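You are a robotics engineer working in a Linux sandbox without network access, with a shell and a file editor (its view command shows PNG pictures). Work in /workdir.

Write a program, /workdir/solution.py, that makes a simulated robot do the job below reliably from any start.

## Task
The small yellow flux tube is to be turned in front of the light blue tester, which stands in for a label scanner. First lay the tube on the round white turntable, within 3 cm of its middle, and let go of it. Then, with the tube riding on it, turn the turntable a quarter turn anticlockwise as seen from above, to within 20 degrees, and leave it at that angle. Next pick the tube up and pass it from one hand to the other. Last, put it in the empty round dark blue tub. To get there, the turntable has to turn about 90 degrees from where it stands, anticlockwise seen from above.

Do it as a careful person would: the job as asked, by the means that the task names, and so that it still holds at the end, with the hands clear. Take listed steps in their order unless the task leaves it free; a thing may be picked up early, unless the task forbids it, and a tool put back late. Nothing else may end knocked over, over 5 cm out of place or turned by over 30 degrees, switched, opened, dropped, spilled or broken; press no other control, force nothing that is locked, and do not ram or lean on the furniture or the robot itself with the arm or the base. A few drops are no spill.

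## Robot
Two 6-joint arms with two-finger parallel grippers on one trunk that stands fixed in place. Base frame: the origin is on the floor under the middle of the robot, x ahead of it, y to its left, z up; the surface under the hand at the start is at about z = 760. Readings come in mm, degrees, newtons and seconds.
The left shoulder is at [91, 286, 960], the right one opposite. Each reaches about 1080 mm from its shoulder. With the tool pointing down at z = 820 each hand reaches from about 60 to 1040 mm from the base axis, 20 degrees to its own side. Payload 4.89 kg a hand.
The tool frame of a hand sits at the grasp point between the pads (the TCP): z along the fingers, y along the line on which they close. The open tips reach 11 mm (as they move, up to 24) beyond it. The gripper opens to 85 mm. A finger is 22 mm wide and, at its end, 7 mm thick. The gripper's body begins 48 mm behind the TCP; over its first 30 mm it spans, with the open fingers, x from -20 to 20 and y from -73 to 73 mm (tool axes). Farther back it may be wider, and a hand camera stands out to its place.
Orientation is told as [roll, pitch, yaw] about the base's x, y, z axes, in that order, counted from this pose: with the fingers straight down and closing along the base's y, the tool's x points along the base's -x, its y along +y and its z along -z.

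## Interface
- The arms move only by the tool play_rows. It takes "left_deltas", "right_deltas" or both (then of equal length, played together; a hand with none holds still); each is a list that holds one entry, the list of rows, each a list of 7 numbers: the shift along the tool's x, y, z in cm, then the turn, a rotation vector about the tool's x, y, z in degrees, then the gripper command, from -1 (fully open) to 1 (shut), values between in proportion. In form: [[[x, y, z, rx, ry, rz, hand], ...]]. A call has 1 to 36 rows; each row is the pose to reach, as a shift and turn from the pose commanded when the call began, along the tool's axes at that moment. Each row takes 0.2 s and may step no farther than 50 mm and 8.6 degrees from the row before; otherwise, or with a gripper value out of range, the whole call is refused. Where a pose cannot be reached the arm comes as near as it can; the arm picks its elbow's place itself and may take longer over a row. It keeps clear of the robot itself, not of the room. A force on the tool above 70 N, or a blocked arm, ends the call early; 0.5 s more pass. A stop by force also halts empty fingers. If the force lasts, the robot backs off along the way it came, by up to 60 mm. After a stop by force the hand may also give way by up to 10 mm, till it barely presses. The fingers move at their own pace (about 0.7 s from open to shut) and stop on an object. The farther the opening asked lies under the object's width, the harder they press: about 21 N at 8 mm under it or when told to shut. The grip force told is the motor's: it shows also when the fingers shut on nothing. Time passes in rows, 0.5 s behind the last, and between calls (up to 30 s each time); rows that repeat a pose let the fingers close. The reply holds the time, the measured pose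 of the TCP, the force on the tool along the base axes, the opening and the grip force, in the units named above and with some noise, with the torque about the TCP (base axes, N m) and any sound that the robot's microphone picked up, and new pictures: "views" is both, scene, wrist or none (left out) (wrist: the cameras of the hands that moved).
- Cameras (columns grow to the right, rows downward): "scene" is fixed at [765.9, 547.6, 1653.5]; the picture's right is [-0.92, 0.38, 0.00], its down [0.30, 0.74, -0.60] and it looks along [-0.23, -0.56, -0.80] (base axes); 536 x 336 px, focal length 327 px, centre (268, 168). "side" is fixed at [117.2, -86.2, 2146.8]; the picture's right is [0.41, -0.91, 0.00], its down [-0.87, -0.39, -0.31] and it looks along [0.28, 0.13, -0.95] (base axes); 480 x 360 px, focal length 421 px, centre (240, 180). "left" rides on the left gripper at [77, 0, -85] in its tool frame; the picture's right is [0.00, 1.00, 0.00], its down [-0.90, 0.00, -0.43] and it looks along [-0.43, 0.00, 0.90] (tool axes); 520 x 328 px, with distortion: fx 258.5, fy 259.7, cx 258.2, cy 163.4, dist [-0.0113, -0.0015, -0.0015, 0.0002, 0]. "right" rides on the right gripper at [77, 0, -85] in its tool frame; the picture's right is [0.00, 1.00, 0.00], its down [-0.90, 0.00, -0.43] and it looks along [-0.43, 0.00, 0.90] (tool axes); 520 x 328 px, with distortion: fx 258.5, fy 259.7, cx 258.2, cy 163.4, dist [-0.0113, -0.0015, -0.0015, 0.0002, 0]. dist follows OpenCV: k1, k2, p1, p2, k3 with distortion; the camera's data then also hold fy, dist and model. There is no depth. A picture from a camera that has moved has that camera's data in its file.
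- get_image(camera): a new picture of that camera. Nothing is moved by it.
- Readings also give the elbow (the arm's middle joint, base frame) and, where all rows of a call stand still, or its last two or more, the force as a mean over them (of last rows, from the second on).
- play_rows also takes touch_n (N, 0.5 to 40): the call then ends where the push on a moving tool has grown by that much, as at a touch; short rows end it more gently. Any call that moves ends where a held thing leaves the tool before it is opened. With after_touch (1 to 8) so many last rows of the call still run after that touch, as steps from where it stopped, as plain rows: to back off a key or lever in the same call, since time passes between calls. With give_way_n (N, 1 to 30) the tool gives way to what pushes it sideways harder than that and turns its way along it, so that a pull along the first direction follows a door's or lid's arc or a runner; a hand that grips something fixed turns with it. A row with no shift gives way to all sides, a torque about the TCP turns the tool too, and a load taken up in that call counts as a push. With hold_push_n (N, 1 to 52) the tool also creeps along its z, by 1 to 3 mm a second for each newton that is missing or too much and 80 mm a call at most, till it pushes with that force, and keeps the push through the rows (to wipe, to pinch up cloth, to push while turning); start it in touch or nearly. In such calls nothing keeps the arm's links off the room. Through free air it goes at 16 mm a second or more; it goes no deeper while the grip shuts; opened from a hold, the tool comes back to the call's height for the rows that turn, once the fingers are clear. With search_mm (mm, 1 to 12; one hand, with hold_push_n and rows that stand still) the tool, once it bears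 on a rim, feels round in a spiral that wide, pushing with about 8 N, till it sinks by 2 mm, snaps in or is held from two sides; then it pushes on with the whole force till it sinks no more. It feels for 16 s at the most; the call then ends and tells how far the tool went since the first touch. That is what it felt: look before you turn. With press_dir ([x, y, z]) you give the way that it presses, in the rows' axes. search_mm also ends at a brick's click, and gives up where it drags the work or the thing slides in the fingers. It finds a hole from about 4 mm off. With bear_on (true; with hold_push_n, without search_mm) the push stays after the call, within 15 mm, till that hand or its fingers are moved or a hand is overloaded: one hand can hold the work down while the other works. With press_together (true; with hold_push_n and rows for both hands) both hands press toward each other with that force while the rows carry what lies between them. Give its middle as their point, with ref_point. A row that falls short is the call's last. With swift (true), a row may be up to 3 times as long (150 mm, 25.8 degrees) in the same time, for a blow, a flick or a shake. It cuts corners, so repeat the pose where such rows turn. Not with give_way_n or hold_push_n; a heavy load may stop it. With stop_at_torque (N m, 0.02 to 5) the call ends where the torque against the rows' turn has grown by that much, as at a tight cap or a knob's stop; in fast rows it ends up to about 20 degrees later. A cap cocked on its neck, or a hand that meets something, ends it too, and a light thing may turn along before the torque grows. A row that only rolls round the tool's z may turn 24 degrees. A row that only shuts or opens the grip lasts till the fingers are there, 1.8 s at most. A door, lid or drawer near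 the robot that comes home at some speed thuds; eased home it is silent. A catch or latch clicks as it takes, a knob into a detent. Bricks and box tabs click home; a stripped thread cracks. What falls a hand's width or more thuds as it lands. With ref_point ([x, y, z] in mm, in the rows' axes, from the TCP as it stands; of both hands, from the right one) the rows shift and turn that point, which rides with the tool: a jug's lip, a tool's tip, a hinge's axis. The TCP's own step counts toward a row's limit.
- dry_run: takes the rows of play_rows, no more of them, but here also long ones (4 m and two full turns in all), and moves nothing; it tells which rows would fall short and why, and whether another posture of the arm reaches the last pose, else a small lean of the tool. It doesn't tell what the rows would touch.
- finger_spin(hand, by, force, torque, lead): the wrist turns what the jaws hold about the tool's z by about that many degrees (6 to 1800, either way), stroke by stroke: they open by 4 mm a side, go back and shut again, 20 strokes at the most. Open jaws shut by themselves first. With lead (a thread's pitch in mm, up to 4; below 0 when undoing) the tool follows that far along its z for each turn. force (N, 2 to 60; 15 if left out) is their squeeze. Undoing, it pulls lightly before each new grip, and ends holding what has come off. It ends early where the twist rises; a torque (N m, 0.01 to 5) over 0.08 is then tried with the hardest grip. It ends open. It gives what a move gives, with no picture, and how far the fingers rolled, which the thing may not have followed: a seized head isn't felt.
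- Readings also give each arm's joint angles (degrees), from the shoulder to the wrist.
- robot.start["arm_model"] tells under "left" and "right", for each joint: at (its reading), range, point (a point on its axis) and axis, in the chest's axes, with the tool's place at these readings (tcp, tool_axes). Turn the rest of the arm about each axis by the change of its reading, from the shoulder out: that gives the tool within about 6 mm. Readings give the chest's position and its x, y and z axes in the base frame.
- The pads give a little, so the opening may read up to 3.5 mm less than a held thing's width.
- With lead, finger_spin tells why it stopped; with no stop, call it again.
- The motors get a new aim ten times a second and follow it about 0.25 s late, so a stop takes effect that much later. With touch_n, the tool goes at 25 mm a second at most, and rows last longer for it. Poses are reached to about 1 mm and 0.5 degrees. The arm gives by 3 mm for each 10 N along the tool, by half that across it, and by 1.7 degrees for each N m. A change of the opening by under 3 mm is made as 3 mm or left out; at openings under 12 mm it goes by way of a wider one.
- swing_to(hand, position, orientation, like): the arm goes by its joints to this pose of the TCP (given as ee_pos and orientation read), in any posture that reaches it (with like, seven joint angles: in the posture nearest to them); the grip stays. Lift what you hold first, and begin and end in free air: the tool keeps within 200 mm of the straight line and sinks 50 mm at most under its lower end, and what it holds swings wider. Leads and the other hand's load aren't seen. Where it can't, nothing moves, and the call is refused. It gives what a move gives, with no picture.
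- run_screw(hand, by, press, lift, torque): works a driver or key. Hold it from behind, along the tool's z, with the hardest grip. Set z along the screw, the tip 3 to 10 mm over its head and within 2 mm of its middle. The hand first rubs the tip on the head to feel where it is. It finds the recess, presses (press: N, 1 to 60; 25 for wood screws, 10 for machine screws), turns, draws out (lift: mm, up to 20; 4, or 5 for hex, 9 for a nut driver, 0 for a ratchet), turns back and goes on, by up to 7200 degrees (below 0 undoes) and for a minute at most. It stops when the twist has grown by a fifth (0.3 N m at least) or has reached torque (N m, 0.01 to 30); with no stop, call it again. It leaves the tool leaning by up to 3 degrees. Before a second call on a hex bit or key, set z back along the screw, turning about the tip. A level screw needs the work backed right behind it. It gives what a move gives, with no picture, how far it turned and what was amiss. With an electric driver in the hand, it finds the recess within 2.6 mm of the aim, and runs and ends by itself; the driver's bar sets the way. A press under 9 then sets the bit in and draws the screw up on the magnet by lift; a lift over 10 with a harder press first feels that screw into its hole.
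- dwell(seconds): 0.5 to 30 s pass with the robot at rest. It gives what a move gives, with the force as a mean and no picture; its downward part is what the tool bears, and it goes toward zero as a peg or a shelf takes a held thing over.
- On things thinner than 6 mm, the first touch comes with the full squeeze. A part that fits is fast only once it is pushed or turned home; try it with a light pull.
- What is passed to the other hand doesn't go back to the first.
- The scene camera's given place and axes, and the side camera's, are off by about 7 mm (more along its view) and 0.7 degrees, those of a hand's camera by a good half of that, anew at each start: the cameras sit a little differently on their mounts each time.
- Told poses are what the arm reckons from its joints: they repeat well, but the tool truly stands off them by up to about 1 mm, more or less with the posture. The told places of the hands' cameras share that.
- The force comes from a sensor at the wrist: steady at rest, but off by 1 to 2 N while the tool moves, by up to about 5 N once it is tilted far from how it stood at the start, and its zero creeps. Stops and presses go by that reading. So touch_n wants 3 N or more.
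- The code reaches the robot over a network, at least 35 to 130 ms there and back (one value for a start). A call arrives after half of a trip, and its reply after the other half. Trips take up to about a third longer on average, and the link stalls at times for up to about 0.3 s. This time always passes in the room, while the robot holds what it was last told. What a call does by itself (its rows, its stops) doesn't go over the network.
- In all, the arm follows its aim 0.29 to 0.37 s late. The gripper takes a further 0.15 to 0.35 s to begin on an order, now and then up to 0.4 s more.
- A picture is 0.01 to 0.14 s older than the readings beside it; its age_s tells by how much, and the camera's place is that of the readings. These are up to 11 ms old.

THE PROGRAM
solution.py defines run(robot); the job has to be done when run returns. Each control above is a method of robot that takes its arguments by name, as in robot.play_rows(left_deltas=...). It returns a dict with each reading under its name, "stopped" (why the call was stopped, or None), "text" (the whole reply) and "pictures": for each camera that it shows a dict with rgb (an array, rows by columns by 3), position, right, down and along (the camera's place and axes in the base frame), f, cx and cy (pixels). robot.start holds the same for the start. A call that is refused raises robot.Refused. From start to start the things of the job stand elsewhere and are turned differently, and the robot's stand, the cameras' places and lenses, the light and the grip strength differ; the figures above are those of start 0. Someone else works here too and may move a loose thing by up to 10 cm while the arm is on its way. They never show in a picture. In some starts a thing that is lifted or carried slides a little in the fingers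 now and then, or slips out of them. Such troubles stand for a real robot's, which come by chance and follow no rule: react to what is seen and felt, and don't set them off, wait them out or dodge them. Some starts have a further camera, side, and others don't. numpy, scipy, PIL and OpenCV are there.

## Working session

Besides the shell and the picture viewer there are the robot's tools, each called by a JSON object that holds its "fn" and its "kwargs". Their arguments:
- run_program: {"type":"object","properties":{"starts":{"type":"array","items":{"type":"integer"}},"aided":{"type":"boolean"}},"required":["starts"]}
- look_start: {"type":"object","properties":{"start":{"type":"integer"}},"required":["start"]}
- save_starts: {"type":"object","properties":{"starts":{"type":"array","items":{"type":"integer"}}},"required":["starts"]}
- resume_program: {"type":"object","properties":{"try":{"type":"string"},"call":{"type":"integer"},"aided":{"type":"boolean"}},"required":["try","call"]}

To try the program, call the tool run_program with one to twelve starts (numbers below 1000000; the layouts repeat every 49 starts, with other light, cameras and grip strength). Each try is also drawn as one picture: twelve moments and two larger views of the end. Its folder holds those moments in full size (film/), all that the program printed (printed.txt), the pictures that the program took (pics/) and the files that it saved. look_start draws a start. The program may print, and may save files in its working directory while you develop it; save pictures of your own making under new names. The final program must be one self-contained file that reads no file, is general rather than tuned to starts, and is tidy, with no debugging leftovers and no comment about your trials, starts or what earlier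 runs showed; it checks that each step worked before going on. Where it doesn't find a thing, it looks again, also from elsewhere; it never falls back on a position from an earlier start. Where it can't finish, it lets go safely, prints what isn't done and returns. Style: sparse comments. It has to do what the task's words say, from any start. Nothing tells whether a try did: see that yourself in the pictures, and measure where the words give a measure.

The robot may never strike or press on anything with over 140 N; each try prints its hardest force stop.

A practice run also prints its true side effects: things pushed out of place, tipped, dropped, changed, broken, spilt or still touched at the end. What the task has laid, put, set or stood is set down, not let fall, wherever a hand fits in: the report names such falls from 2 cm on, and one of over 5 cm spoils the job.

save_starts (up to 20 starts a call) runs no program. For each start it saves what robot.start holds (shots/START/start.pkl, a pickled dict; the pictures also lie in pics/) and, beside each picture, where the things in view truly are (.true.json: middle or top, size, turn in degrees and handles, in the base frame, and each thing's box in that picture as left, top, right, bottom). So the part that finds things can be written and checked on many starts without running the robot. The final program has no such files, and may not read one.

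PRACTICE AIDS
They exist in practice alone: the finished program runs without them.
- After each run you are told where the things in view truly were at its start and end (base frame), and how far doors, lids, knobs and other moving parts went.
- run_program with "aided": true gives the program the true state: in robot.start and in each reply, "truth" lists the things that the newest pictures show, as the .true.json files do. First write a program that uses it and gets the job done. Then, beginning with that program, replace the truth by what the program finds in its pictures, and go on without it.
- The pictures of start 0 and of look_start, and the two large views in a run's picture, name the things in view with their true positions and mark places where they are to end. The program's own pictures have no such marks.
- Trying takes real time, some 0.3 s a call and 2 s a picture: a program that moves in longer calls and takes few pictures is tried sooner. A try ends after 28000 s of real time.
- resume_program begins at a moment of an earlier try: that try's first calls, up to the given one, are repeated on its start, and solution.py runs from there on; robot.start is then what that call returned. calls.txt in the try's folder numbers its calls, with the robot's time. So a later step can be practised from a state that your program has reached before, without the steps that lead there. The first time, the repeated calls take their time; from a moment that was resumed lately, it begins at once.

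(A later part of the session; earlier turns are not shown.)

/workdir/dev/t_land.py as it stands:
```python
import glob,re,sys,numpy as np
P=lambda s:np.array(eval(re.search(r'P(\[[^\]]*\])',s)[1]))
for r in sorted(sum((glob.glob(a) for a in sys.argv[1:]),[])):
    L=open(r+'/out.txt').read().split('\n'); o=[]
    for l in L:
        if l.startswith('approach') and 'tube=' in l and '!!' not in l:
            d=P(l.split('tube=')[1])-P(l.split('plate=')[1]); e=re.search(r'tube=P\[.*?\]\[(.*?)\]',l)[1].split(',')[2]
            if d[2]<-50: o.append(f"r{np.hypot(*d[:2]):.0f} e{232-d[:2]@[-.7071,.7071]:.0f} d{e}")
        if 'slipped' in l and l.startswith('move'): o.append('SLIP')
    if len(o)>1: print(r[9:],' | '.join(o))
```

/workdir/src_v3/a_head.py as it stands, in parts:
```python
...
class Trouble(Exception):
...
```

{"fn": "run_program", "kwargs": {"starts": [272,260,265,220,254,240,279,242,274,218]}}

```text
start 272: the program ran to its end; ended at 140 s after 70 calls; force stops 0; side effects: none; picture: runs/032_start272/film.png
truly, at the start (base frame, mm): yellow flux tube middle [854.0, 325.0, 767.0], turned -45.0 degrees; turntable plate top [757.0, 92.0, 912.0], turned -135.0 degrees; turntable middle [757.0, 92.0, 906.0], turned to 0.0 degrees (shut 0.0, open 360.0); dark blue tub middle [390.0, -43.0, 803.0], turned -108.0 degrees; red test probe middle [467.0, -254.0, 769.0], turned 135.0 degrees
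truly, at the end (base frame, mm): yellow flux tube middle [382.0, -30.0, 769.0], turned -158.0 degrees; turntable plate top [757.0, 92.0, 912.0], turned -49.0 degrees; turntable middle [757.0, 92.0, 906.0], turned to 85.9 degrees (shut 0.0, open 360.0); dark blue tub middle [390.0, -43.0, 803.0], turned -108.0 degrees; red test probe middle [467.0, -254.0, 769.0], turned 135.0 degrees; probe lead middle [648.0, -374.0, 764.0]; test voltage dial middle [757.0, -439.0, 820.0], turned to 0.0 degrees (shut 0.0, open 100.0); turntable base middle [757.0, 92.0, 895.0], turned -135.0 degrees
truly, parts that move: turntable turns from 0 (shut) to 360 (open) degrees: 0 at the start, -0.1 to 85.9 on the way, 85.9 at the end; test voltage dial turns from 0 (shut) to 100 (open) degrees: 0 at the start, 0 to 0 on the way, 0 at the end; coil tester power key slides from 0 (shut) to 2 (open) mm: -0 at the start, -0 to -0 on the way, -0 at the end; coil tester test key slides from 0 (shut) to 2 (open) mm: -0 at the start, -0 to -0 on the way, -0 at the end
Done: the turntable was turned by 86 degrees and the tube is in the tub.

start 260: the program ran to its end; ended at 139 s after 70 calls; force stops 0; side effects: none; picture: runs/032_start260/film.png
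truly, at the start (base frame, mm): yellow flux tube middle [926.0, 219.0, 767.0], turned -45.0 degrees; turntable plate top [792.0, 57.0, 912.0], turned -135.0 degrees; turntable middle [792.0, 57.0, 906.0], turned to 0.0 degrees (shut 0.0, open 360.0); dark blue tub middle [390.0, -141.0, 803.0], turned -104.0 degrees; turntable base middle [792.0, 57.0, 895.0], turned -135.0 degrees; red test probe middle [503.0, -290.0, 769.0], turned 135.0 degrees; unwound stator core middle [792.0, 57.0, 825.0], turned -135.0 degrees
truly, at the end (base frame, mm): yellow flux tube middle [387.0, -126.0, 769.0], turned -176.0 degrees; turntable plate top [792.0, 57.0, 912.0], turned -49.0 degrees; turntable middle [792.0, 57.0, 906.0], turned to 86.4 degrees (shut 0.0, open 360.0); dark blue tub middle [391.0, -141.0, 803.0], turned -104.0 degrees; red test probe middle [503.0, -290.0, 769.0], turned 135.0 degrees; probe lead middle [683.0, -409.0, 764.0]
truly, parts that move: turntable turns from 0 (shut) to 360 (open) degrees: 0 at the start, -0.2 to 86.4 on the way, 86.4 at the end; coil tester power key slides from 0 (shut) to 2 (open) mm: -0 at the start, -0 to -0 on the way, -0 at the end; coil tester test key slides from 0 (shut) to 2 (open) mm: -0 at the start, -0 to -0 on the way, -0 at the end
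Done: the turntable was turned by 86 degrees and the tube is in the tub.

start 265: the program ran to its end; ended at 150 s after 70 calls; force stops 0; side effects: none; picture: runs/032_start265/film.png
truly, at the start (base frame, mm): yellow flux tube middle [732.0, 409.0, 767.0], turned -45.0 degrees; turntable plate top [721.0, 127.0, 912.0], turned -135.0 degrees; turntable middle [721.0, 127.0, 906.0], turned to 0.0 degrees (shut 0.0, open 360.0); dark blue tub middle [383.0, -49.0, 803.0], turned -48.0 degrees; turntable base middle [721.0, 127.0, 895.0], turned -135.0 degrees; red test probe middle [432.0, -219.0, 769.0], turned 135.0 degrees; unwound stator core middle [721.0, 127.0, 825.0], turned -135.0 degrees; earth lead middle [729.0, -182.0, 766.0]
truly, at the end (base frame, mm): yellow flux tube middle [378.0, -36.0, 769.0], turned -175.0 degrees; turntable plate top [721.0, 127.0, 912.0], turned -47.0 degrees; turntable middle [721.0, 127.0, 906.0], turned to 87.5 degrees (shut 0.0, open 360.0); dark blue tub middle [383.0, -49.0, 803.0], turned -48.0 degrees; red test probe middle [432.0, -219.0, 769.0], turned 135.0 degrees; probe lead middle [612.0, -339.0, 764.0]; test voltage dial middle [721.0, -403.0, 820.0], turned to 0.0 degrees (shut 0.0, open 100.0); turntable base middle [721.0, 127.0, 895.0], turned -135.0 degrees; high voltage key middle [767.0, -371.0, 797.0], slid to -0.0 (shut 0.0, open 2.0); unwound stator core middle [721.0, 127.0, 825.0], turned -135.0 degrees; insulation tester power key middle [795.0, -343.0, 797.0], slid to -0.0 (shut 0.0, open 2.0); earth lead middle [729.0, -182.0, 766.0]
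truly, parts that move: turntable turns from 0 (shut) to 360 (open) degrees: 0 at the start, -0.1 to 87.6 on the way, 87.5 at the end; test voltage dial turns from 0 (shut) to 100 (open) degrees: 0 at the start, 0 to 0 on the way, 0 at the end; high voltage key slides from 0 (shut) to 2 (open) mm: -0 at the start, -0 to -0 on the way, -0 at the end; coil tester power key slides from 0 (shut) to 2 (open) mm: -0 at the start, -0 to -0 on the way, -0 at the end; coil tester test key slides from 0 (shut) to 2 (open) mm: -0 at the start, -0 to -0 on the way, -0 at the end; insulation tester power key slides from 0 (shut) to 2 (open) mm: -0 at the start, -0 to -0 on the way, -0 at the end
Done: the turntable was turned by 87 degrees and the tube is in the tub.

start 220: the program ran to its end; ended at 201 s after 82 calls; force stops 0; side effects: none; picture: runs/032_start220/film.png
truly, at the start (base frame, mm): yellow flux tube middle [795.0, 323.0, 767.0], turned -45.0 degrees; turntable plate top [757.0, 92.0, 912.0], turned -135.0 degrees; turntable middle [757.0, 92.0, 906.0], turned to 0.0 degrees (shut 0.0, open 360.0); dark blue tub middle [378.0, -72.0, 803.0], turned 27.0 degrees; turntable base middle [757.0, 92.0, 895.0], turned -135.0 degrees; red test probe middle [467.0, -254.0, 769.0], turned 135.0 degrees; earth lead middle [764.0, -217.0, 766.0]; unwound stator core middle [757.0, 92.0, 825.0], turned -135.0 degrees
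truly, at the end (base frame, mm): yellow flux tube middle [378.0, -58.0, 769.0], turned 173.0 degrees; turntable plate top [757.0, 92.0, 912.0], turned -49.0 degrees; turntable middle [757.0, 92.0, 906.0], turned to 85.9 degrees (shut 0.0, open 360.0); dark blue tub middle [378.0, -72.0, 803.0], turned 27.0 degrees; red test probe middle [467.0, -254.0, 769.0], turned 135.0 degrees; probe lead middle [648.0, -374.0, 764.0]; test voltage dial middle [757.0, -438.0, 820.0], turned to 0.0 degrees (shut 0.0, open 100.0); turntable base middle [757.0, 92.0, 895.0], turned -135.0 degrees
truly, parts that move: turntable turns from 0 (shut) to 360 (open) degrees: 0 at the start, -0.1 to 85.9 on the way, 85.9 at the end; test voltage dial turns from 0 (shut) to 100 (open) degrees: 0 at the start, 0 to 0 on the way, 0 at the end; coil tester power key slides from 0 (shut) to 2 (open) mm: -0 at the start, -0 to -0 on the way, -0 at the end; coil tester test key slides from 0 (shut) to 2 (open) mm: -0 at the start, -0 to -0 on the way, -0 at the end
Trying again: the left hand missed the tube.
Done: the turntable was turned by 86 degrees and the tube is in the tub.

start 254: the program ran to its end; ended at 170 s after 83 calls; force stops 0; side effects: none; picture: runs/032_start254/film.png
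truly, at the start (base frame, mm): yellow flux tube middle [859.0, 295.0, 767.0], turned -45.0 degrees; turntable plate top [792.0, 57.0, 912.0], turned -135.0 degrees; turntable middle [792.0, 57.0, 906.0], turned to 0.0 degrees (shut 0.0, open 360.0); dark blue tub middle [407.0, -105.0, 803.0], turned 23.0 degrees; unwound stator core middle [792.0, 57.0, 825.0], turned -135.0 degrees; red test probe middle [503.0, -290.0, 769.0], turned 135.0 degrees
truly, at the end (base frame, mm): yellow flux tube middle [400.0, -112.0, 769.0], turned 160.0 degrees; turntable plate top [792.0, 57.0, 912.0], turned -46.0 degrees; turntable middle [792.0, 57.0, 906.0], turned to 88.9 degrees (shut 0.0, open 360.0); dark blue tub middle [407.0, -105.0, 803.0], turned 23.0 degrees; red test probe middle [503.0, -290.0, 769.0], turned 135.0 degrees; probe lead middle [683.0, -410.0, 764.0]
truly, parts that move: turntable turns from 0 (shut) to 360 (open) degrees: 0 at the start, -0.1 to 88.9 on the way, 88.9 at the end; coil tester power key slides from 0 (shut) to 2 (open) mm: -0 at the start, -0 to -0 on the way, -0 at the end; coil tester test key slides from 0 (shut) to 2 (open) mm: -0 at the start, -0 to -0 on the way, -0 at the end
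Trying again: the tube slipped out of the left hand.
Done: the turntable was turned by 90 degrees and the tube is in the tub.

start 240: the program ran to its end; ended at 144 s after 70 calls; force stops 0; side effects: none; picture: runs/032_start240/film.png
truly, at the start (base frame, mm): yellow flux tube middle [824.0, 296.0, 767.0], turned -45.0 degrees; turntable plate top [757.0, 92.0, 912.0], turned -135.0 degrees; turntable middle [757.0, 92.0, 906.0], turned to 0.0 degrees (shut 0.0, open 360.0); dark blue tub middle [395.0, -30.0, 803.0], turned 31.0 degrees; red test probe middle [467.0, -254.0, 769.0], turned 135.0 degrees; unwound stator core middle [757.0, 92.0, 825.0], turned -135.0 degrees; earth lead middle [764.0, -217.0, 766.0]; coil tester test key middle [871.0, -118.0, 796.0], slid to -0.0 (shut 0.0, open 2.0); probe lead middle [648.0, -374.0, 764.0]; coil tester power key middle [905.0, -84.0, 796.0], slid to -0.0 (shut 0.0, open 2.0)
truly, at the end (base frame, mm): yellow flux tube middle [394.0, -22.0, 769.0], turned -169.0 degrees; turntable plate top [757.0, 92.0, 912.0], turned -50.0 degrees; turntable middle [757.0, 92.0, 906.0], turned to 85.4 degrees (shut 0.0, open 360.0); dark blue tub middle [396.0, -30.0, 803.0], turned 31.0 degrees; red test probe middle [467.0, -254.0, 769.0], turned 135.0 degrees; probe lead middle [648.0, -374.0, 764.0]; turntable base middle [757.0, 92.0, 895.0], turned -135.0 degrees
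truly, parts that move: turntable turns from 0 (shut) to 360 (open) degrees: 0 at the start, -0.1 to 85.4 on the way, 85.4 at the end; coil tester test key slides from 0 (shut) to 2 (open) mm: -0 at the start, -0 to -0 on the way, -0 at the end; coil tester power key slides from 0 (shut) to 2 (open) mm: -0 at the start, -0 to -0 on the way, -0 at the end; test voltage dial turns from 0 (shut) to 100 (open) degrees: 0 at the start, 0 to 0 on the way, 0 at the end
Done: the turntable was turned by 86 degrees and the tube is in the tub.

start 279: the program ran to its end; ended at 141 s after 70 calls; force stops 0; side effects: none; picture: runs/032_start279/film.png
truly, at the start (base frame, mm): yellow flux tube middle [910.0, 291.0, 767.0], turned -45.0 degrees; turntable plate top [792.0, 127.0, 912.0], turned -135.0 degrees; turntable middle [792.0, 127.0, 906.0], turned to 0.0 degrees (shut 0.0, open 360.0); dark blue tub middle [390.0, -64.0, 803.0], turned 87.0 degrees; red test probe middle [503.0, -219.0, 769.0], turned 135.0 degrees; turntable base middle [792.0, 127.0, 895.0], turned -135.0 degrees
truly, at the end (base frame, mm): yellow flux tube middle [391.0, -56.0, 769.0], turned -178.0 degrees; turntable plate top [792.0, 127.0, 912.0], turned -47.0 degrees; turntable middle [792.0, 127.0, 906.0], turned to 88.1 degrees (shut 0.0, open 360.0); dark blue tub middle [390.0, -64.0, 803.0], turned 87.0 degrees; red test probe middle [503.0, -219.0, 769.0], turned 135.0 degrees; probe lead middle [683.0, -339.0, 764.0]; test voltage dial middle [792.0, -403.0, 820.0], turned to 0.0 degrees (shut 0.0, open 100.0); turntable base middle [792.0, 127.0, 895.0], turned -135.0 degrees
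truly, parts that move: turntable turns from 0 (shut) to 360 (open) degrees: 0 at the start, 0 to 88.2 on the way, 88.1 at the end; test voltage dial turns from 0 (shut) to 100 (open) degrees: 0 at the start, 0 to 0 on the way, 0 at the end; coil tester power key slides from 0 (shut) to 2 (open) mm: -0 at the start, -0 to -0 on the way, -0 at the end; coil tester test key slides from 0 (shut) to 2 (open) mm: -0 at the start, -0 to -0 on the way, -0 at the end
Done: the turntable was turned by 88 degrees and the tube is in the tub.

start 242: the program ran to its end; ended at 197 s after 97 calls; force stops 0; side effects: none; picture: runs/032_start242/film.png
truly, at the start (base frame, mm): yellow flux tube middle [926.0, 236.0, 767.0], turned -45.0 degrees; turntable plate top [792.0, 57.0, 912.0], turned -135.0 degrees; turntable middle [792.0, 57.0, 906.0], turned to 0.0 degrees (shut 0.0, open 360.0); dark blue tub middle [396.0, -95.0, 803.0], turned -120.0 degrees; turntable base middle [792.0, 57.0, 895.0], turned -135.0 degrees; red test probe middle [503.0, -290.0, 769.0], turned 135.0 degrees; unwound stator core middle [792.0, 57.0, 825.0], turned -135.0 degrees
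truly, at the end (base frame, mm): yellow flux tube middle [397.0, -80.0, 769.0], turned 174.0 degrees; turntable plate top [792.0, 57.0, 912.0], turned -47.0 degrees; turntable middle [792.0, 57.0, 906.0], turned to 88.2 degrees (shut 0.0, open 360.0); dark blue tub middle [397.0, -95.0, 803.0], turned -120.0 degrees; red test probe middle [503.0, -290.0, 769.0], turned 135.0 degrees; probe lead middle [683.0, -410.0, 764.0]
truly, parts that move: turntable turns from 0 (shut) to 360 (open) degrees: 0 at the start, -0.4 to 88.2 on the way, 88.2 at the end; coil tester power key slides from 0 (shut) to 2 (open) mm: -0 at the start, -0 to -0 on the way, -0 at the end; coil tester test key slides from 0 (shut) to 2 (open) mm: -0 at the start, -0 to -0 on the way, -0 at the end
Trying again: the tube slipped out of the left hand.
Trying again: the tube slipped out of the left hand.
Done: the turntable was turned by 88 degrees and the tube is in the tub.

start 274: the program ran to its end; ended at 141 s after 70 calls; force stops 0; side effects: none; picture: runs/032_start274/film.png
truly, at the start (base frame, mm): yellow flux tube middle [769.0, 327.0, 767.0], turned -45.0 degrees; turntable plate top [721.0, 127.0, 912.0], turned -135.0 degrees; turntable middle [721.0, 127.0, 906.0], turned to 0.0 degrees (shut 0.0, open 360.0); dark blue tub middle [349.0, -4.0, 803.0], turned -46.0 degrees; unwound stator core middle [721.0, 127.0, 825.0], turned -135.0 degrees; earth lead middle [729.0, -182.0, 766.0]; red test probe middle [432.0, -219.0, 769.0], turned 135.0 degrees; coil tester test key middle [836.0, -83.0, 796.0], slid to -0.0 (shut 0.0, open 2.0); coil tester power key middle [869.0, -49.0, 796.0], slid to -0.0 (shut 0.0, open 2.0); probe lead middle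 [612.0, -339.0, 764.0]
truly, at the end (base frame, mm): yellow flux tube middle [350.0, 4.0, 769.0], turned 176.0 degrees; turntable plate top [721.0, 127.0, 912.0], turned -49.0 degrees; turntable middle [721.0, 127.0, 906.0], turned to 86.4 degrees (shut 0.0, open 360.0); dark blue tub middle [350.0, -4.0, 803.0], turned -46.0 degrees; red test probe middle [432.0, -219.0, 769.0], turned 135.0 degrees; probe lead middle [612.0, -339.0, 764.0]; test voltage dial middle [721.0, -403.0, 820.0], turned to 0.0 degrees (shut 0.0, open 100.0); turntable base middle [721.0, 127.0, 895.0], turned -135.0 degrees; high voltage key middle [767.0, -371.0, 797.0], slid to -0.0 (shut 0.0, open 2.0); unwound stator core middle [721.0, 127.0, 825.0], turned -135.0 degrees; insulation tester power key middle [795.0, -343.0, 797.0], slid to -0.0 (shut 0.0, open 2.0); earth lead middle [729.0, -182.0, 766.0]
truly, parts that move: turntable turns from 0 (shut) to 360 (open) degrees: 0 at the start, -0.2 to 86.4 on the way, 86.4 at the end; coil tester test key slides from 0 (shut) to 2 (open) mm: -0 at the start, -0 to -0 on the way, -0 at the end; coil tester power key slides from 0 (shut) to 2 (open) mm: -0 at the start, -0 to -0 on the way, -0 at the end; test voltage dial turns from 0 (shut) to 100 (open) degrees: 0 at the start, 0 to 0 on the way, 0 at the end; high voltage key slides from 0 (shut) to 2 (open) mm: -0 at the start, -0 to -0 on the way, -0 at the end; insulation tester power key slides from 0 (shut) to 2 (open) mm: -0 at the start, -0 to -0 on the way, -0 at the end
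Done: the turntable was turned by 86 degrees and the tube is in the tub.

start 218: the program ran to its end; ended at 144 s after 70 calls; force stops 0; side effects: none; picture: runs/032_start218/film.png
truly, at the start (base frame, mm): yellow flux tube middle [940.0, 304.0, 767.0], turned -45.0 degrees; turntable plate top [792.0, 127.0, 912.0], turned -135.0 degrees; turntable middle [792.0, 127.0, 906.0], turned to 0.0 degrees (shut 0.0, open 360.0); dark blue tub middle [394.0, -78.0, 803.0], turned -62.0 degrees; red test probe middle [503.0, -219.0, 769.0], turned 135.0 degrees; earth lead middle [800.0, -182.0, 766.0]; unwound stator core middle [792.0, 127.0, 825.0], turned -135.0 degrees; probe lead middle [683.0, -339.0, 764.0]; coil tester test key middle [906.0, -83.0, 796.0], slid to -0.0 (shut 0.0, open 2.0)
truly, at the end (base frame, mm): yellow flux tube middle [391.0, -65.0, 769.0], turned -174.0 degrees; turntable plate top [792.0, 127.0, 912.0], turned -48.0 degrees; turntable middle [792.0, 127.0, 906.0], turned to 86.5 degrees (shut 0.0, open 360.0); dark blue tub middle [394.0, -79.0, 803.0], turned -62.0 degrees; red test probe middle [503.0, -219.0, 769.0], turned 135.0 degrees; probe lead middle [683.0, -339.0, 764.0]; test voltage dial middle [792.0, -403.0, 820.0], turned to 0.0 degrees (shut 0.0, open 100.0); turntable base middle [792.0, 127.0, 895.0], turned -135.0 degrees
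truly, parts that move: turntable turns from 0 (shut) to 360 (open) degrees: 0 at the start, -0.1 to 86.5 on the way, 86.5 at the end; coil tester test key slides from 0 (shut) to 2 (open) mm: -0 at the start, -0 to -0 on the way, -0 at the end; test voltage dial turns from 0 (shut) to 100 (open) degrees: 0 at the start, 0 to 0 on the way, 0 at the end; coil tester power key slides from 0 (shut) to 2 (open) mm: -0 at the start, -0 to -0 on the way, -0 at the end
Done: the turntable was turned by 86 degrees and the tube is in the tub.
```

```bash
cd /workdir && cat > dev/s.sh <<'EOF'
python3 dev/sum.py "runs/$1*" | sed 's/\[call [0-9]*\] STOP stopped in row \([0-9]*\)[^!]*!! Trouble(.the tube slipped out of the \([a-z]*\) hand.)/SLIP\1\2/g'; python3 dev/t_land.py "runs/$1*"; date
EOF
sh dev/s.sh 028
```

```text
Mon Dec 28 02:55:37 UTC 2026
```

```bash
cd /workdir && cat build.sh && ./build.sh && wc -l solution.py && sed -n 1,330p solution.py
```

```text
#!/bin/sh
cd /workdir; cat src/a_head.py src/b_vision.py src/c_arm.py src/d_job.py > solution.py
for f in "$@"; do cat dev/$f.py >> solution.py; done
python3 -c "import ast;ast.parse(open('solution.py').read())" && wc -l solution.py
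818 solution.py
818 solution.py
"""Lay the flux tube on the turntable, turn it a quarter, pass the tube on and put it in the tub."""
import itertools

import cv2
import numpy as np
from scipy.ndimage import map_coordinates
from scipy.optimize import least_squares
from scipy.spatial.transform import Rotation

# Lengths are in mm, angles in degrees, places in the base frame.
BENCH_Z = 760.0
WORK_X, WORK_Y = (180.0, 1120.0), (-500.0, 700.0)
FACE_R, PLATE_R, PLATE_THICK, STAND_R, STAND_HEIGHT = 97.5, 100.0, 22.0, 80.0, 152.0
TUB_R, TUB_HEIGHT = 48.0, 85.0
TUBE_HALF = 7.0
OPEN = 40.0
LOOK = 68.0  # from this far back the hand takes its last look at the tube
PAD = np.array([0.0, 0.0, 17.0])
TRIES = 8
LEVEL = (0.01, 0.01, 0.01)
UP = np.array([0.0, 0.0, 1.0])


class Trouble(Exception):
    pass


def rot(axis, angle):
    return Rotation.from_euler(axis, angle, degrees=True).as_matrix()


def turned_by(vector):
    return Rotation.from_rotvec(vector, degrees=True).as_matrix()


def turn_of(axes):
    return Rotation.from_matrix(axes).as_rotvec(degrees=True)


def heading(angle):
    return np.array([np.cos(np.radians(angle)), np.sin(np.radians(angle)), 0.0])


def bearing(vector):
    return float(np.degrees(np.arctan2(vector[1], vector[0])))


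def wrap(angle):
    return (angle + 180.0) % 360.0 - 180.0


def flat_distance(a, b):
    return np.linalg.norm((np.asarray(a) - b)[..., :2], axis=-1)


def in_reach(place):
    return WORK_X[0] < place[0] < WORK_X[1] and WORK_Y[0] < place[1] < WORK_Y[1]


def downward(yaw, pitch=0.0, roll=0.0):
    return rot("xyz", [roll, pitch, yaw]) @ np.diag([-1.0, 1.0, -1.0])


class Pose:
    def __init__(self, place, axes=np.eye(3)):
        self.place, self.axes = np.array(place, float), axes

    def __mul__(self, other):
        return Pose(self.place + self.axes @ other.place, self.axes @ other.axes)

    def inverse(self):
        return Pose(-self.axes.T @ self.place, self.axes.T)

    def moved(self, shift):
        return Pose(self.place + shift, self.axes)

    def back(self, distance):
        return self.moved(-distance * self.axes[:, 2])

    def back_to(self, z):
        return self.back(min((self.place[2] - z) / self.axes[2, 2], 350))

    def at_height(self, z):
        return self.moved((z - self.place[2]) * UP)

    def points(self, local):
        return self.place + np.asarray(local, float) @ self.axes.T

    def direction(self):
        return bearing(self.axes[:, 0])

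    def gap(self, other):
        return np.linalg.norm(self.place - other.place), np.linalg.norm(turn_of(self.axes.T @ other.axes))

    def near(self, other, distance, angle):
        return bool(np.all(np.less(self.gap(other), (distance, angle))))


def ring(count):
    return np.array([heading(a) for a in np.arange(count) * 360 / count])


def loft(sections):
    return np.vstack([ring(16)[:, [2, 0, 1]] * [0, w, h] + [x, 0, z] for x, z, w, h in sections])


# The tube's frame: x toward the cap, y across its width. Sections: x, z, half width, half height.
BODY = loft([(-33.0, -6.0, 10.7, 0.7), (-22.0, -2.5, 10.4, 4.5), (12.0, 0.0, 8.3, 7.0), (17.0, 0.0, 4.5, 4.5)])
CAP = loft([(17.0, 0.0, 6.6, 6.6), (33.0, 0.0, 5.7, 5.7)])
TUBE = np.vstack([BODY, CAP])
PLATE = FACE_R * ring(90)
TUB = np.vstack([TUB_R * ring(45), TUB_R * ring(45) + TUB_HEIGHT * UP])


def corners(x, y, z):
    return np.array(list(itertools.product(x, (-y, y), z)), float)


def tips(opening):
    return corners((-11, 11), opening / 2 + 7, (24 - 0.0015 * opening ** 2,))


def hand_shape(opening):
    """Points of the hand in its tool frame: fingertips, knuckles, linkage, camera and wrist."""
    return np.vstack([tips(opening), corners((-14, 14), opening / 2 + 32, (-28,)),
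                      corners((-20, 20), 63 + opening / 8, (-50, -85)), corners((55, 100), 22, (-68, -115)),
                      *(45 * ring(12) - z * UP for z in (90, 130, 170, 210))])


class View:
    """A picture with its camera, which stands off its told place by shift."""

    def __init__(self, picture, shift=np.zeros(3)):
        self.rgb = cv2.GaussianBlur(np.asarray(picture["rgb"], np.float32), (0, 0), 0.6)
        self.size, self.f = self.rgb.shape[1::-1], picture["f"]
        self.matrix = np.array([[self.f, 0, picture["cx"]], [0, picture.get("fy", self.f), picture["cy"]], [0, 0, 1]])
        self.dist = np.array(picture.get("dist", np.zeros(5)), float)
        self.eye = np.array(picture["position"], float) + shift
        self.axes = np.array([picture[k] for k in ("right", "down", "along")], float)

    def pixels(self, points):
        local = (np.atleast_2d(points) - self.eye) @ self.axes.T
        local = np.c_[np.clip(local[:, :2] / np.maximum(local[:, 2:], 1), -2, 2), np.ones(len(local))]
        return cv2.projectPoints(local, np.zeros(3), np.zeros(3), self.matrix, self.dist)[0][:, 0]

    def on_level(self, pixels, z):
        plain = cv2.undistortPoints(np.array(pixels, float).reshape(-1, 1, 2), self.matrix, self.dist)[:, 0]
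        rays = np.c_[plain, np.ones(len(plain))] @ self.axes
        return self.eye + rays * ((z - self.eye[2]) / np.minimum(rays[:, 2:], -0.05))

    def shows(self, pixels):
        return np.all((pixels > 1) & (pixels < np.subtract(self.size, 2)), axis=-1)

    def yellow(self):
        r, g, b = cv2.split(self.rgb)
        chroma = np.minimum(r, g) - b
        return (chroma > 0.25 * np.maximum(r, g) + 3) & (np.abs(r - g) < 0.42 * chroma + 2)

    def blue(self):
        r, g, b = cv2.split(cv2.GaussianBlur(self.rgb, (0, 0), 0.8))
        return (b - np.maximum(g, 0.9 * r) > 0.17 * b + 1.5) & (g - r < 0.5 * (b - r))

    def edges(self, mask, pixels, normals, reach):
        """Where the region of the mask ends along each normal, and whether it does end there."""
        t = np.arange(-reach - 2.5, reach + 2.6, 0.5)
        line = pixels[:, None] + normals[:, None] * t[:, None]
        at = [line[..., 1], line[..., 0]]
        colour = np.stack([map_coordinates(c, at, order=1, mode="nearest") for c in cv2.split(self.rgb)], -1)
        inside = map_coordinates(mask.astype(np.float32), at, order=1, mode="nearest")
        step = np.linalg.norm(colour[:, 6:-4] - colour[:, 4:-6], axis=-1)
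        gate = (inside[:, 1:-9] > 0.5) & (inside[:, 10:] < 0.5) & self.shows(line[:, 5:-5])
        score = step * gate * np.exp(-0.5 * (t[5:-5] / reach) ** 2)
        return line[np.arange(len(line)), score.argmax(1) + 5], score.max(1) > 1.5


def blobs(mask, least):
    count, labels, stats, _ = cv2.connectedComponentsWithStats(mask.astype(np.uint8))
    for i in range(1, count):
        if stats[i, cv2.CC_STAT_AREA] >= least:
            yield labels == i


def outline(view, pose, part, others):
    """Points of a part's outline that the other parts leave free, with their pixels and outward normals."""
    pixels = view.pixels(pose.points(part))
    corner = cv2.convexHull(pixels.astype(np.float32), returnPoints=False)[:, 0]
    corner = np.r_[corner, corner[0]]
    sides = np.diff(pixels[corner], axis=0)
    run = np.r_[0, np.cumsum(np.linalg.norm(sides, axis=1))]
    at = np.linspace(0, run[-1], len(part), endpoint=False)
    local = np.stack([np.interp(at, run, part[corner, k]) for k in range(3)], 1)
    side = sides[np.searchsorted(run[1:-1], at, side="right")]
    normals = np.c_[side[:, 1], -side[:, 0]] / (np.linalg.norm(side, axis=1, keepdims=True) + 1e-9)
    pixels = view.pixels(pose.points(local))
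    free = np.ones(len(local), bool)
    for other in others:
        hull = cv2.convexHull(view.pixels(pose.points(other)).astype(np.float32))
        free &= np.array([cv2.pointPolygonTest(hull, tuple(p), True) < -2 for p in pixels])
    return local, pixels, normals, free


def fit(view, parts, masks, guess, leeway, reaches):
    """Fit a shape to its edges. leeway: how far it may be off the guess, along and about its own axes.

    Returns the pose and, for each part, the share of its outline that is seen where it belongs."""
    def pose_of(d):
        return guess * Pose(d[:3], turned_by(d[3:]))

    def misses(d):
        return [((view.pixels(pose_of(d).points(x)) - at) * n).sum(1) * found for x, at, n, found, _ in marks]

    def residuals(d):
        miss = np.concatenate(misses(d)) / max(0.6, 0.25 * span)
        return np.r_[0.5 * np.sign(miss) * np.sqrt(np.log1p(miss ** 2)), d / leeway]

    scale = view.f / np.linalg.norm(guess.place - view.eye)
    d = np.zeros(6)
    for reach in reaches:
        span, marks = max(2, round(reach * scale)), []
        for part, mask in zip(parts, masks):
            local, pixels, normals, free = outline(view, pose_of(d), part, [p for p in parts if p is not part])
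            at, found = view.edges(mask, pixels, normals, span)
            marks.append((local, at, normals, found & free, max(free.sum(), 1)))
        d = least_squares(residuals, d, method="lm", max_nfev=60).x
    near = max(1.3, 0.6 * reaches[-1] * scale)
    return pose_of(d), [(m[3] & (np.abs(e) < near)).sum() / m[4] for m, e in zip(marks, misses(d))]


def tube_masks(view, pose):
    """Body and cap pixels; before a dark ground, burnt-out pixels count as either."""
    pixels = view.pixels(pose.points(TUBE))
    margin = 0.3 * np.ptp(pixels, axis=0).max() + 3
    low, high = np.clip([pixels.min(0) - margin, pixels.max(0) + margin], 0, np.subtract(view.size, 1)).astype(int)
    around = np.s_[low[1]:high[1] + 1, low[0]:high[0] + 1]
    r, g, b = cv2.split(view.rgb)
    burnt = (np.minimum(r, g) > 215) & (np.median(view.rgb[around].min(2)) < 140)
    pink = (r - g) / (r + 10) * (b < g + 0.4 * (r - g))
    least = max(0.1, np.median(pink[around]) + 0.08, min(0.6 * np.percentile(pink[around], 99), 0.18))
    return view.yellow() | burnt, (pink > least) | burnt


def fit_tube(view, guess, leeway):
    pose, (body, cap) = fit(view, (BODY, CAP), tube_masks(view, guess), guess, np.array(leeway), (7, 4, 2, 1))
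    return pose, (2 * body + cap) / 3


def tube_guesses(view, z):
    """Yellow patches that would have about the size of the tube's body if they lay at this height."""
    for blob in blobs(view.yellow(), 10):
        points = view.on_level(np.argwhere(blob)[:, ::-1], z)
        spread, axes = np.linalg.eigh(np.cov(points[:, :2].T))
        width, length = np.sqrt(12 * np.maximum(spread, 0))
        if 25 < length < 80 and 5 < width < 42 and in_reach(points.mean(0)):
            yield points.mean(0), bearing(axes[:, 1]), np.hypot(np.log(length / 48), 0.5 * np.log(width / 20))


def tubes_in(view, surface):
    """Yields each (pose, score) of a tube that may lie on a surface of about this height."""
    for middle, angle, _ in sorted(tube_guesses(view, surface + TUBE_HALF), key=lambda g: g[2])[:3]:
        guesses = [Pose(middle + 10 * heading(a), rot("z", a)) for a in (angle, angle + 180)]
        yield max((fit_tube(view, g, [10, 10, 8, 8, 2, 15]) for g in guesses), key=lambda f: f[1])


def round_guesses(view, tone, radius, levels):
    """Places where, on each of these levels, the tone falls off outward across a circle of this radius."""
    step = 5
    x, y = np.meshgrid(np.arange(*WORK_X, step), np.arange(*WORK_Y, step))
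    offset = np.arange(-int(1.3 * radius / step), int(1.3 * radius / step) + 1) * step / radius
    out = np.hypot(*np.meshgrid(offset, offset)) - 1
    kernel = -np.sign(out) * (np.abs(out) < 0.3) / np.maximum(out + 1, 0.5)
    match = 0
    for z in levels:
        pixels = view.pixels(np.c_[x.ravel(), y.ravel(), np.full(x.size, z)]).reshape(*x.shape, 2)
        level = cv2.remap(tone.astype(np.float32), pixels.astype(np.float32), None, cv2.INTER_LINEAR)
        match = match + cv2.filter2D(level, -1, kernel / kernel[kernel > 0].sum()) / len(levels)
    peaks = (match == cv2.dilate(match, np.ones((11, 11)))) & (match > 0.08)
    return [Pose([x[peaks][i], y[peaks][i], levels[0]]) for i in np.argsort(-match[peaks])[:3]]


def plates_in(view):
    """Yields each (pose, score) of a level white disc; its size in the picture gives its height."""
    white = view.rgb.min(2)
    for guess in round_guesses(view, white / 255, FACE_R, [BENCH_Z + STAND_HEIGHT]):
        face = np.percentile(map_coordinates(white, view.pixels(guess.points(0.7 * PLATE)).T[::-1], order=0), 70)
        if face > 100:
            pose, (share,) = fit(view, [PLATE], [white > 0.6 * face], guess, [20, 20, 20, *LEVEL], (25, 12, 5, 2.5))
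            yield pose, share


def tubs_in(view):
    """Yields each (pose of its foot, score) of a dark blue tub on the bench."""
    blue, rim = view.blue(), BENCH_Z + TUB_HEIGHT
    for guess in round_guesses(view, blue, TUB_R, [rim]) + round_guesses(view, blue, TUB_R, [rim, BENCH_Z]):
        pose, (share,) = fit(view, [TUB], [blue], guess.at_height(BENCH_Z), [20, 20, 4, *LEVEL], (20, 10, 5, 2))
        yield pose, share


def best(found, least):
    pose, score = max(found, key=lambda f: f[1], default=(None, 0))
    return pose if score >= least else None


class Arm:
    def __init__(self, robot, readings, name, rest):
        self.robot, self.readings, self.name = robot, readings, name
        self.rest = Pose(rest, downward(0))
        self.asked = 85.0
        self.camera_shift = np.zeros(3)
        self.held = None  # the tube's pose in the tool frame
        self.lost = None  # the tube's pose when it slipped out
        model = robot.start["arm_model"][name]
        point, axis = np.array(model["point"]), np.array(model["axis"])
        self.shoulder = point[0] + robot.start["chest position"]
        self.length = np.linalg.norm(np.cross(np.diff(point[[1, 3, 4]], axis=0), axis[1]), axis=1).sum()
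        self.wrist_aside = (point[5] - point[0]) @ axis[1]
        self.wrist_length = abs((point[6] - point[5]) @ axis[5])
        self.hand_length = abs((model["tcp"] - point[5]) @ axis[6])

    @property
    def pose(self):
        roll, pitch, yaw = self.readings[f"{self.name}_orientation"]
        return Pose(self.readings[f"{self.name}_ee_pos"], downward(yaw, pitch, roll))

    @property
    def opening(self):
        return self.readings[f"{self.name}_opening"]

    def facing(self, pose):
        """The direction of the upright plane in which the arm bends at this pose."""
        wrist = pose.back(self.hand_length).place - self.shoulder
```

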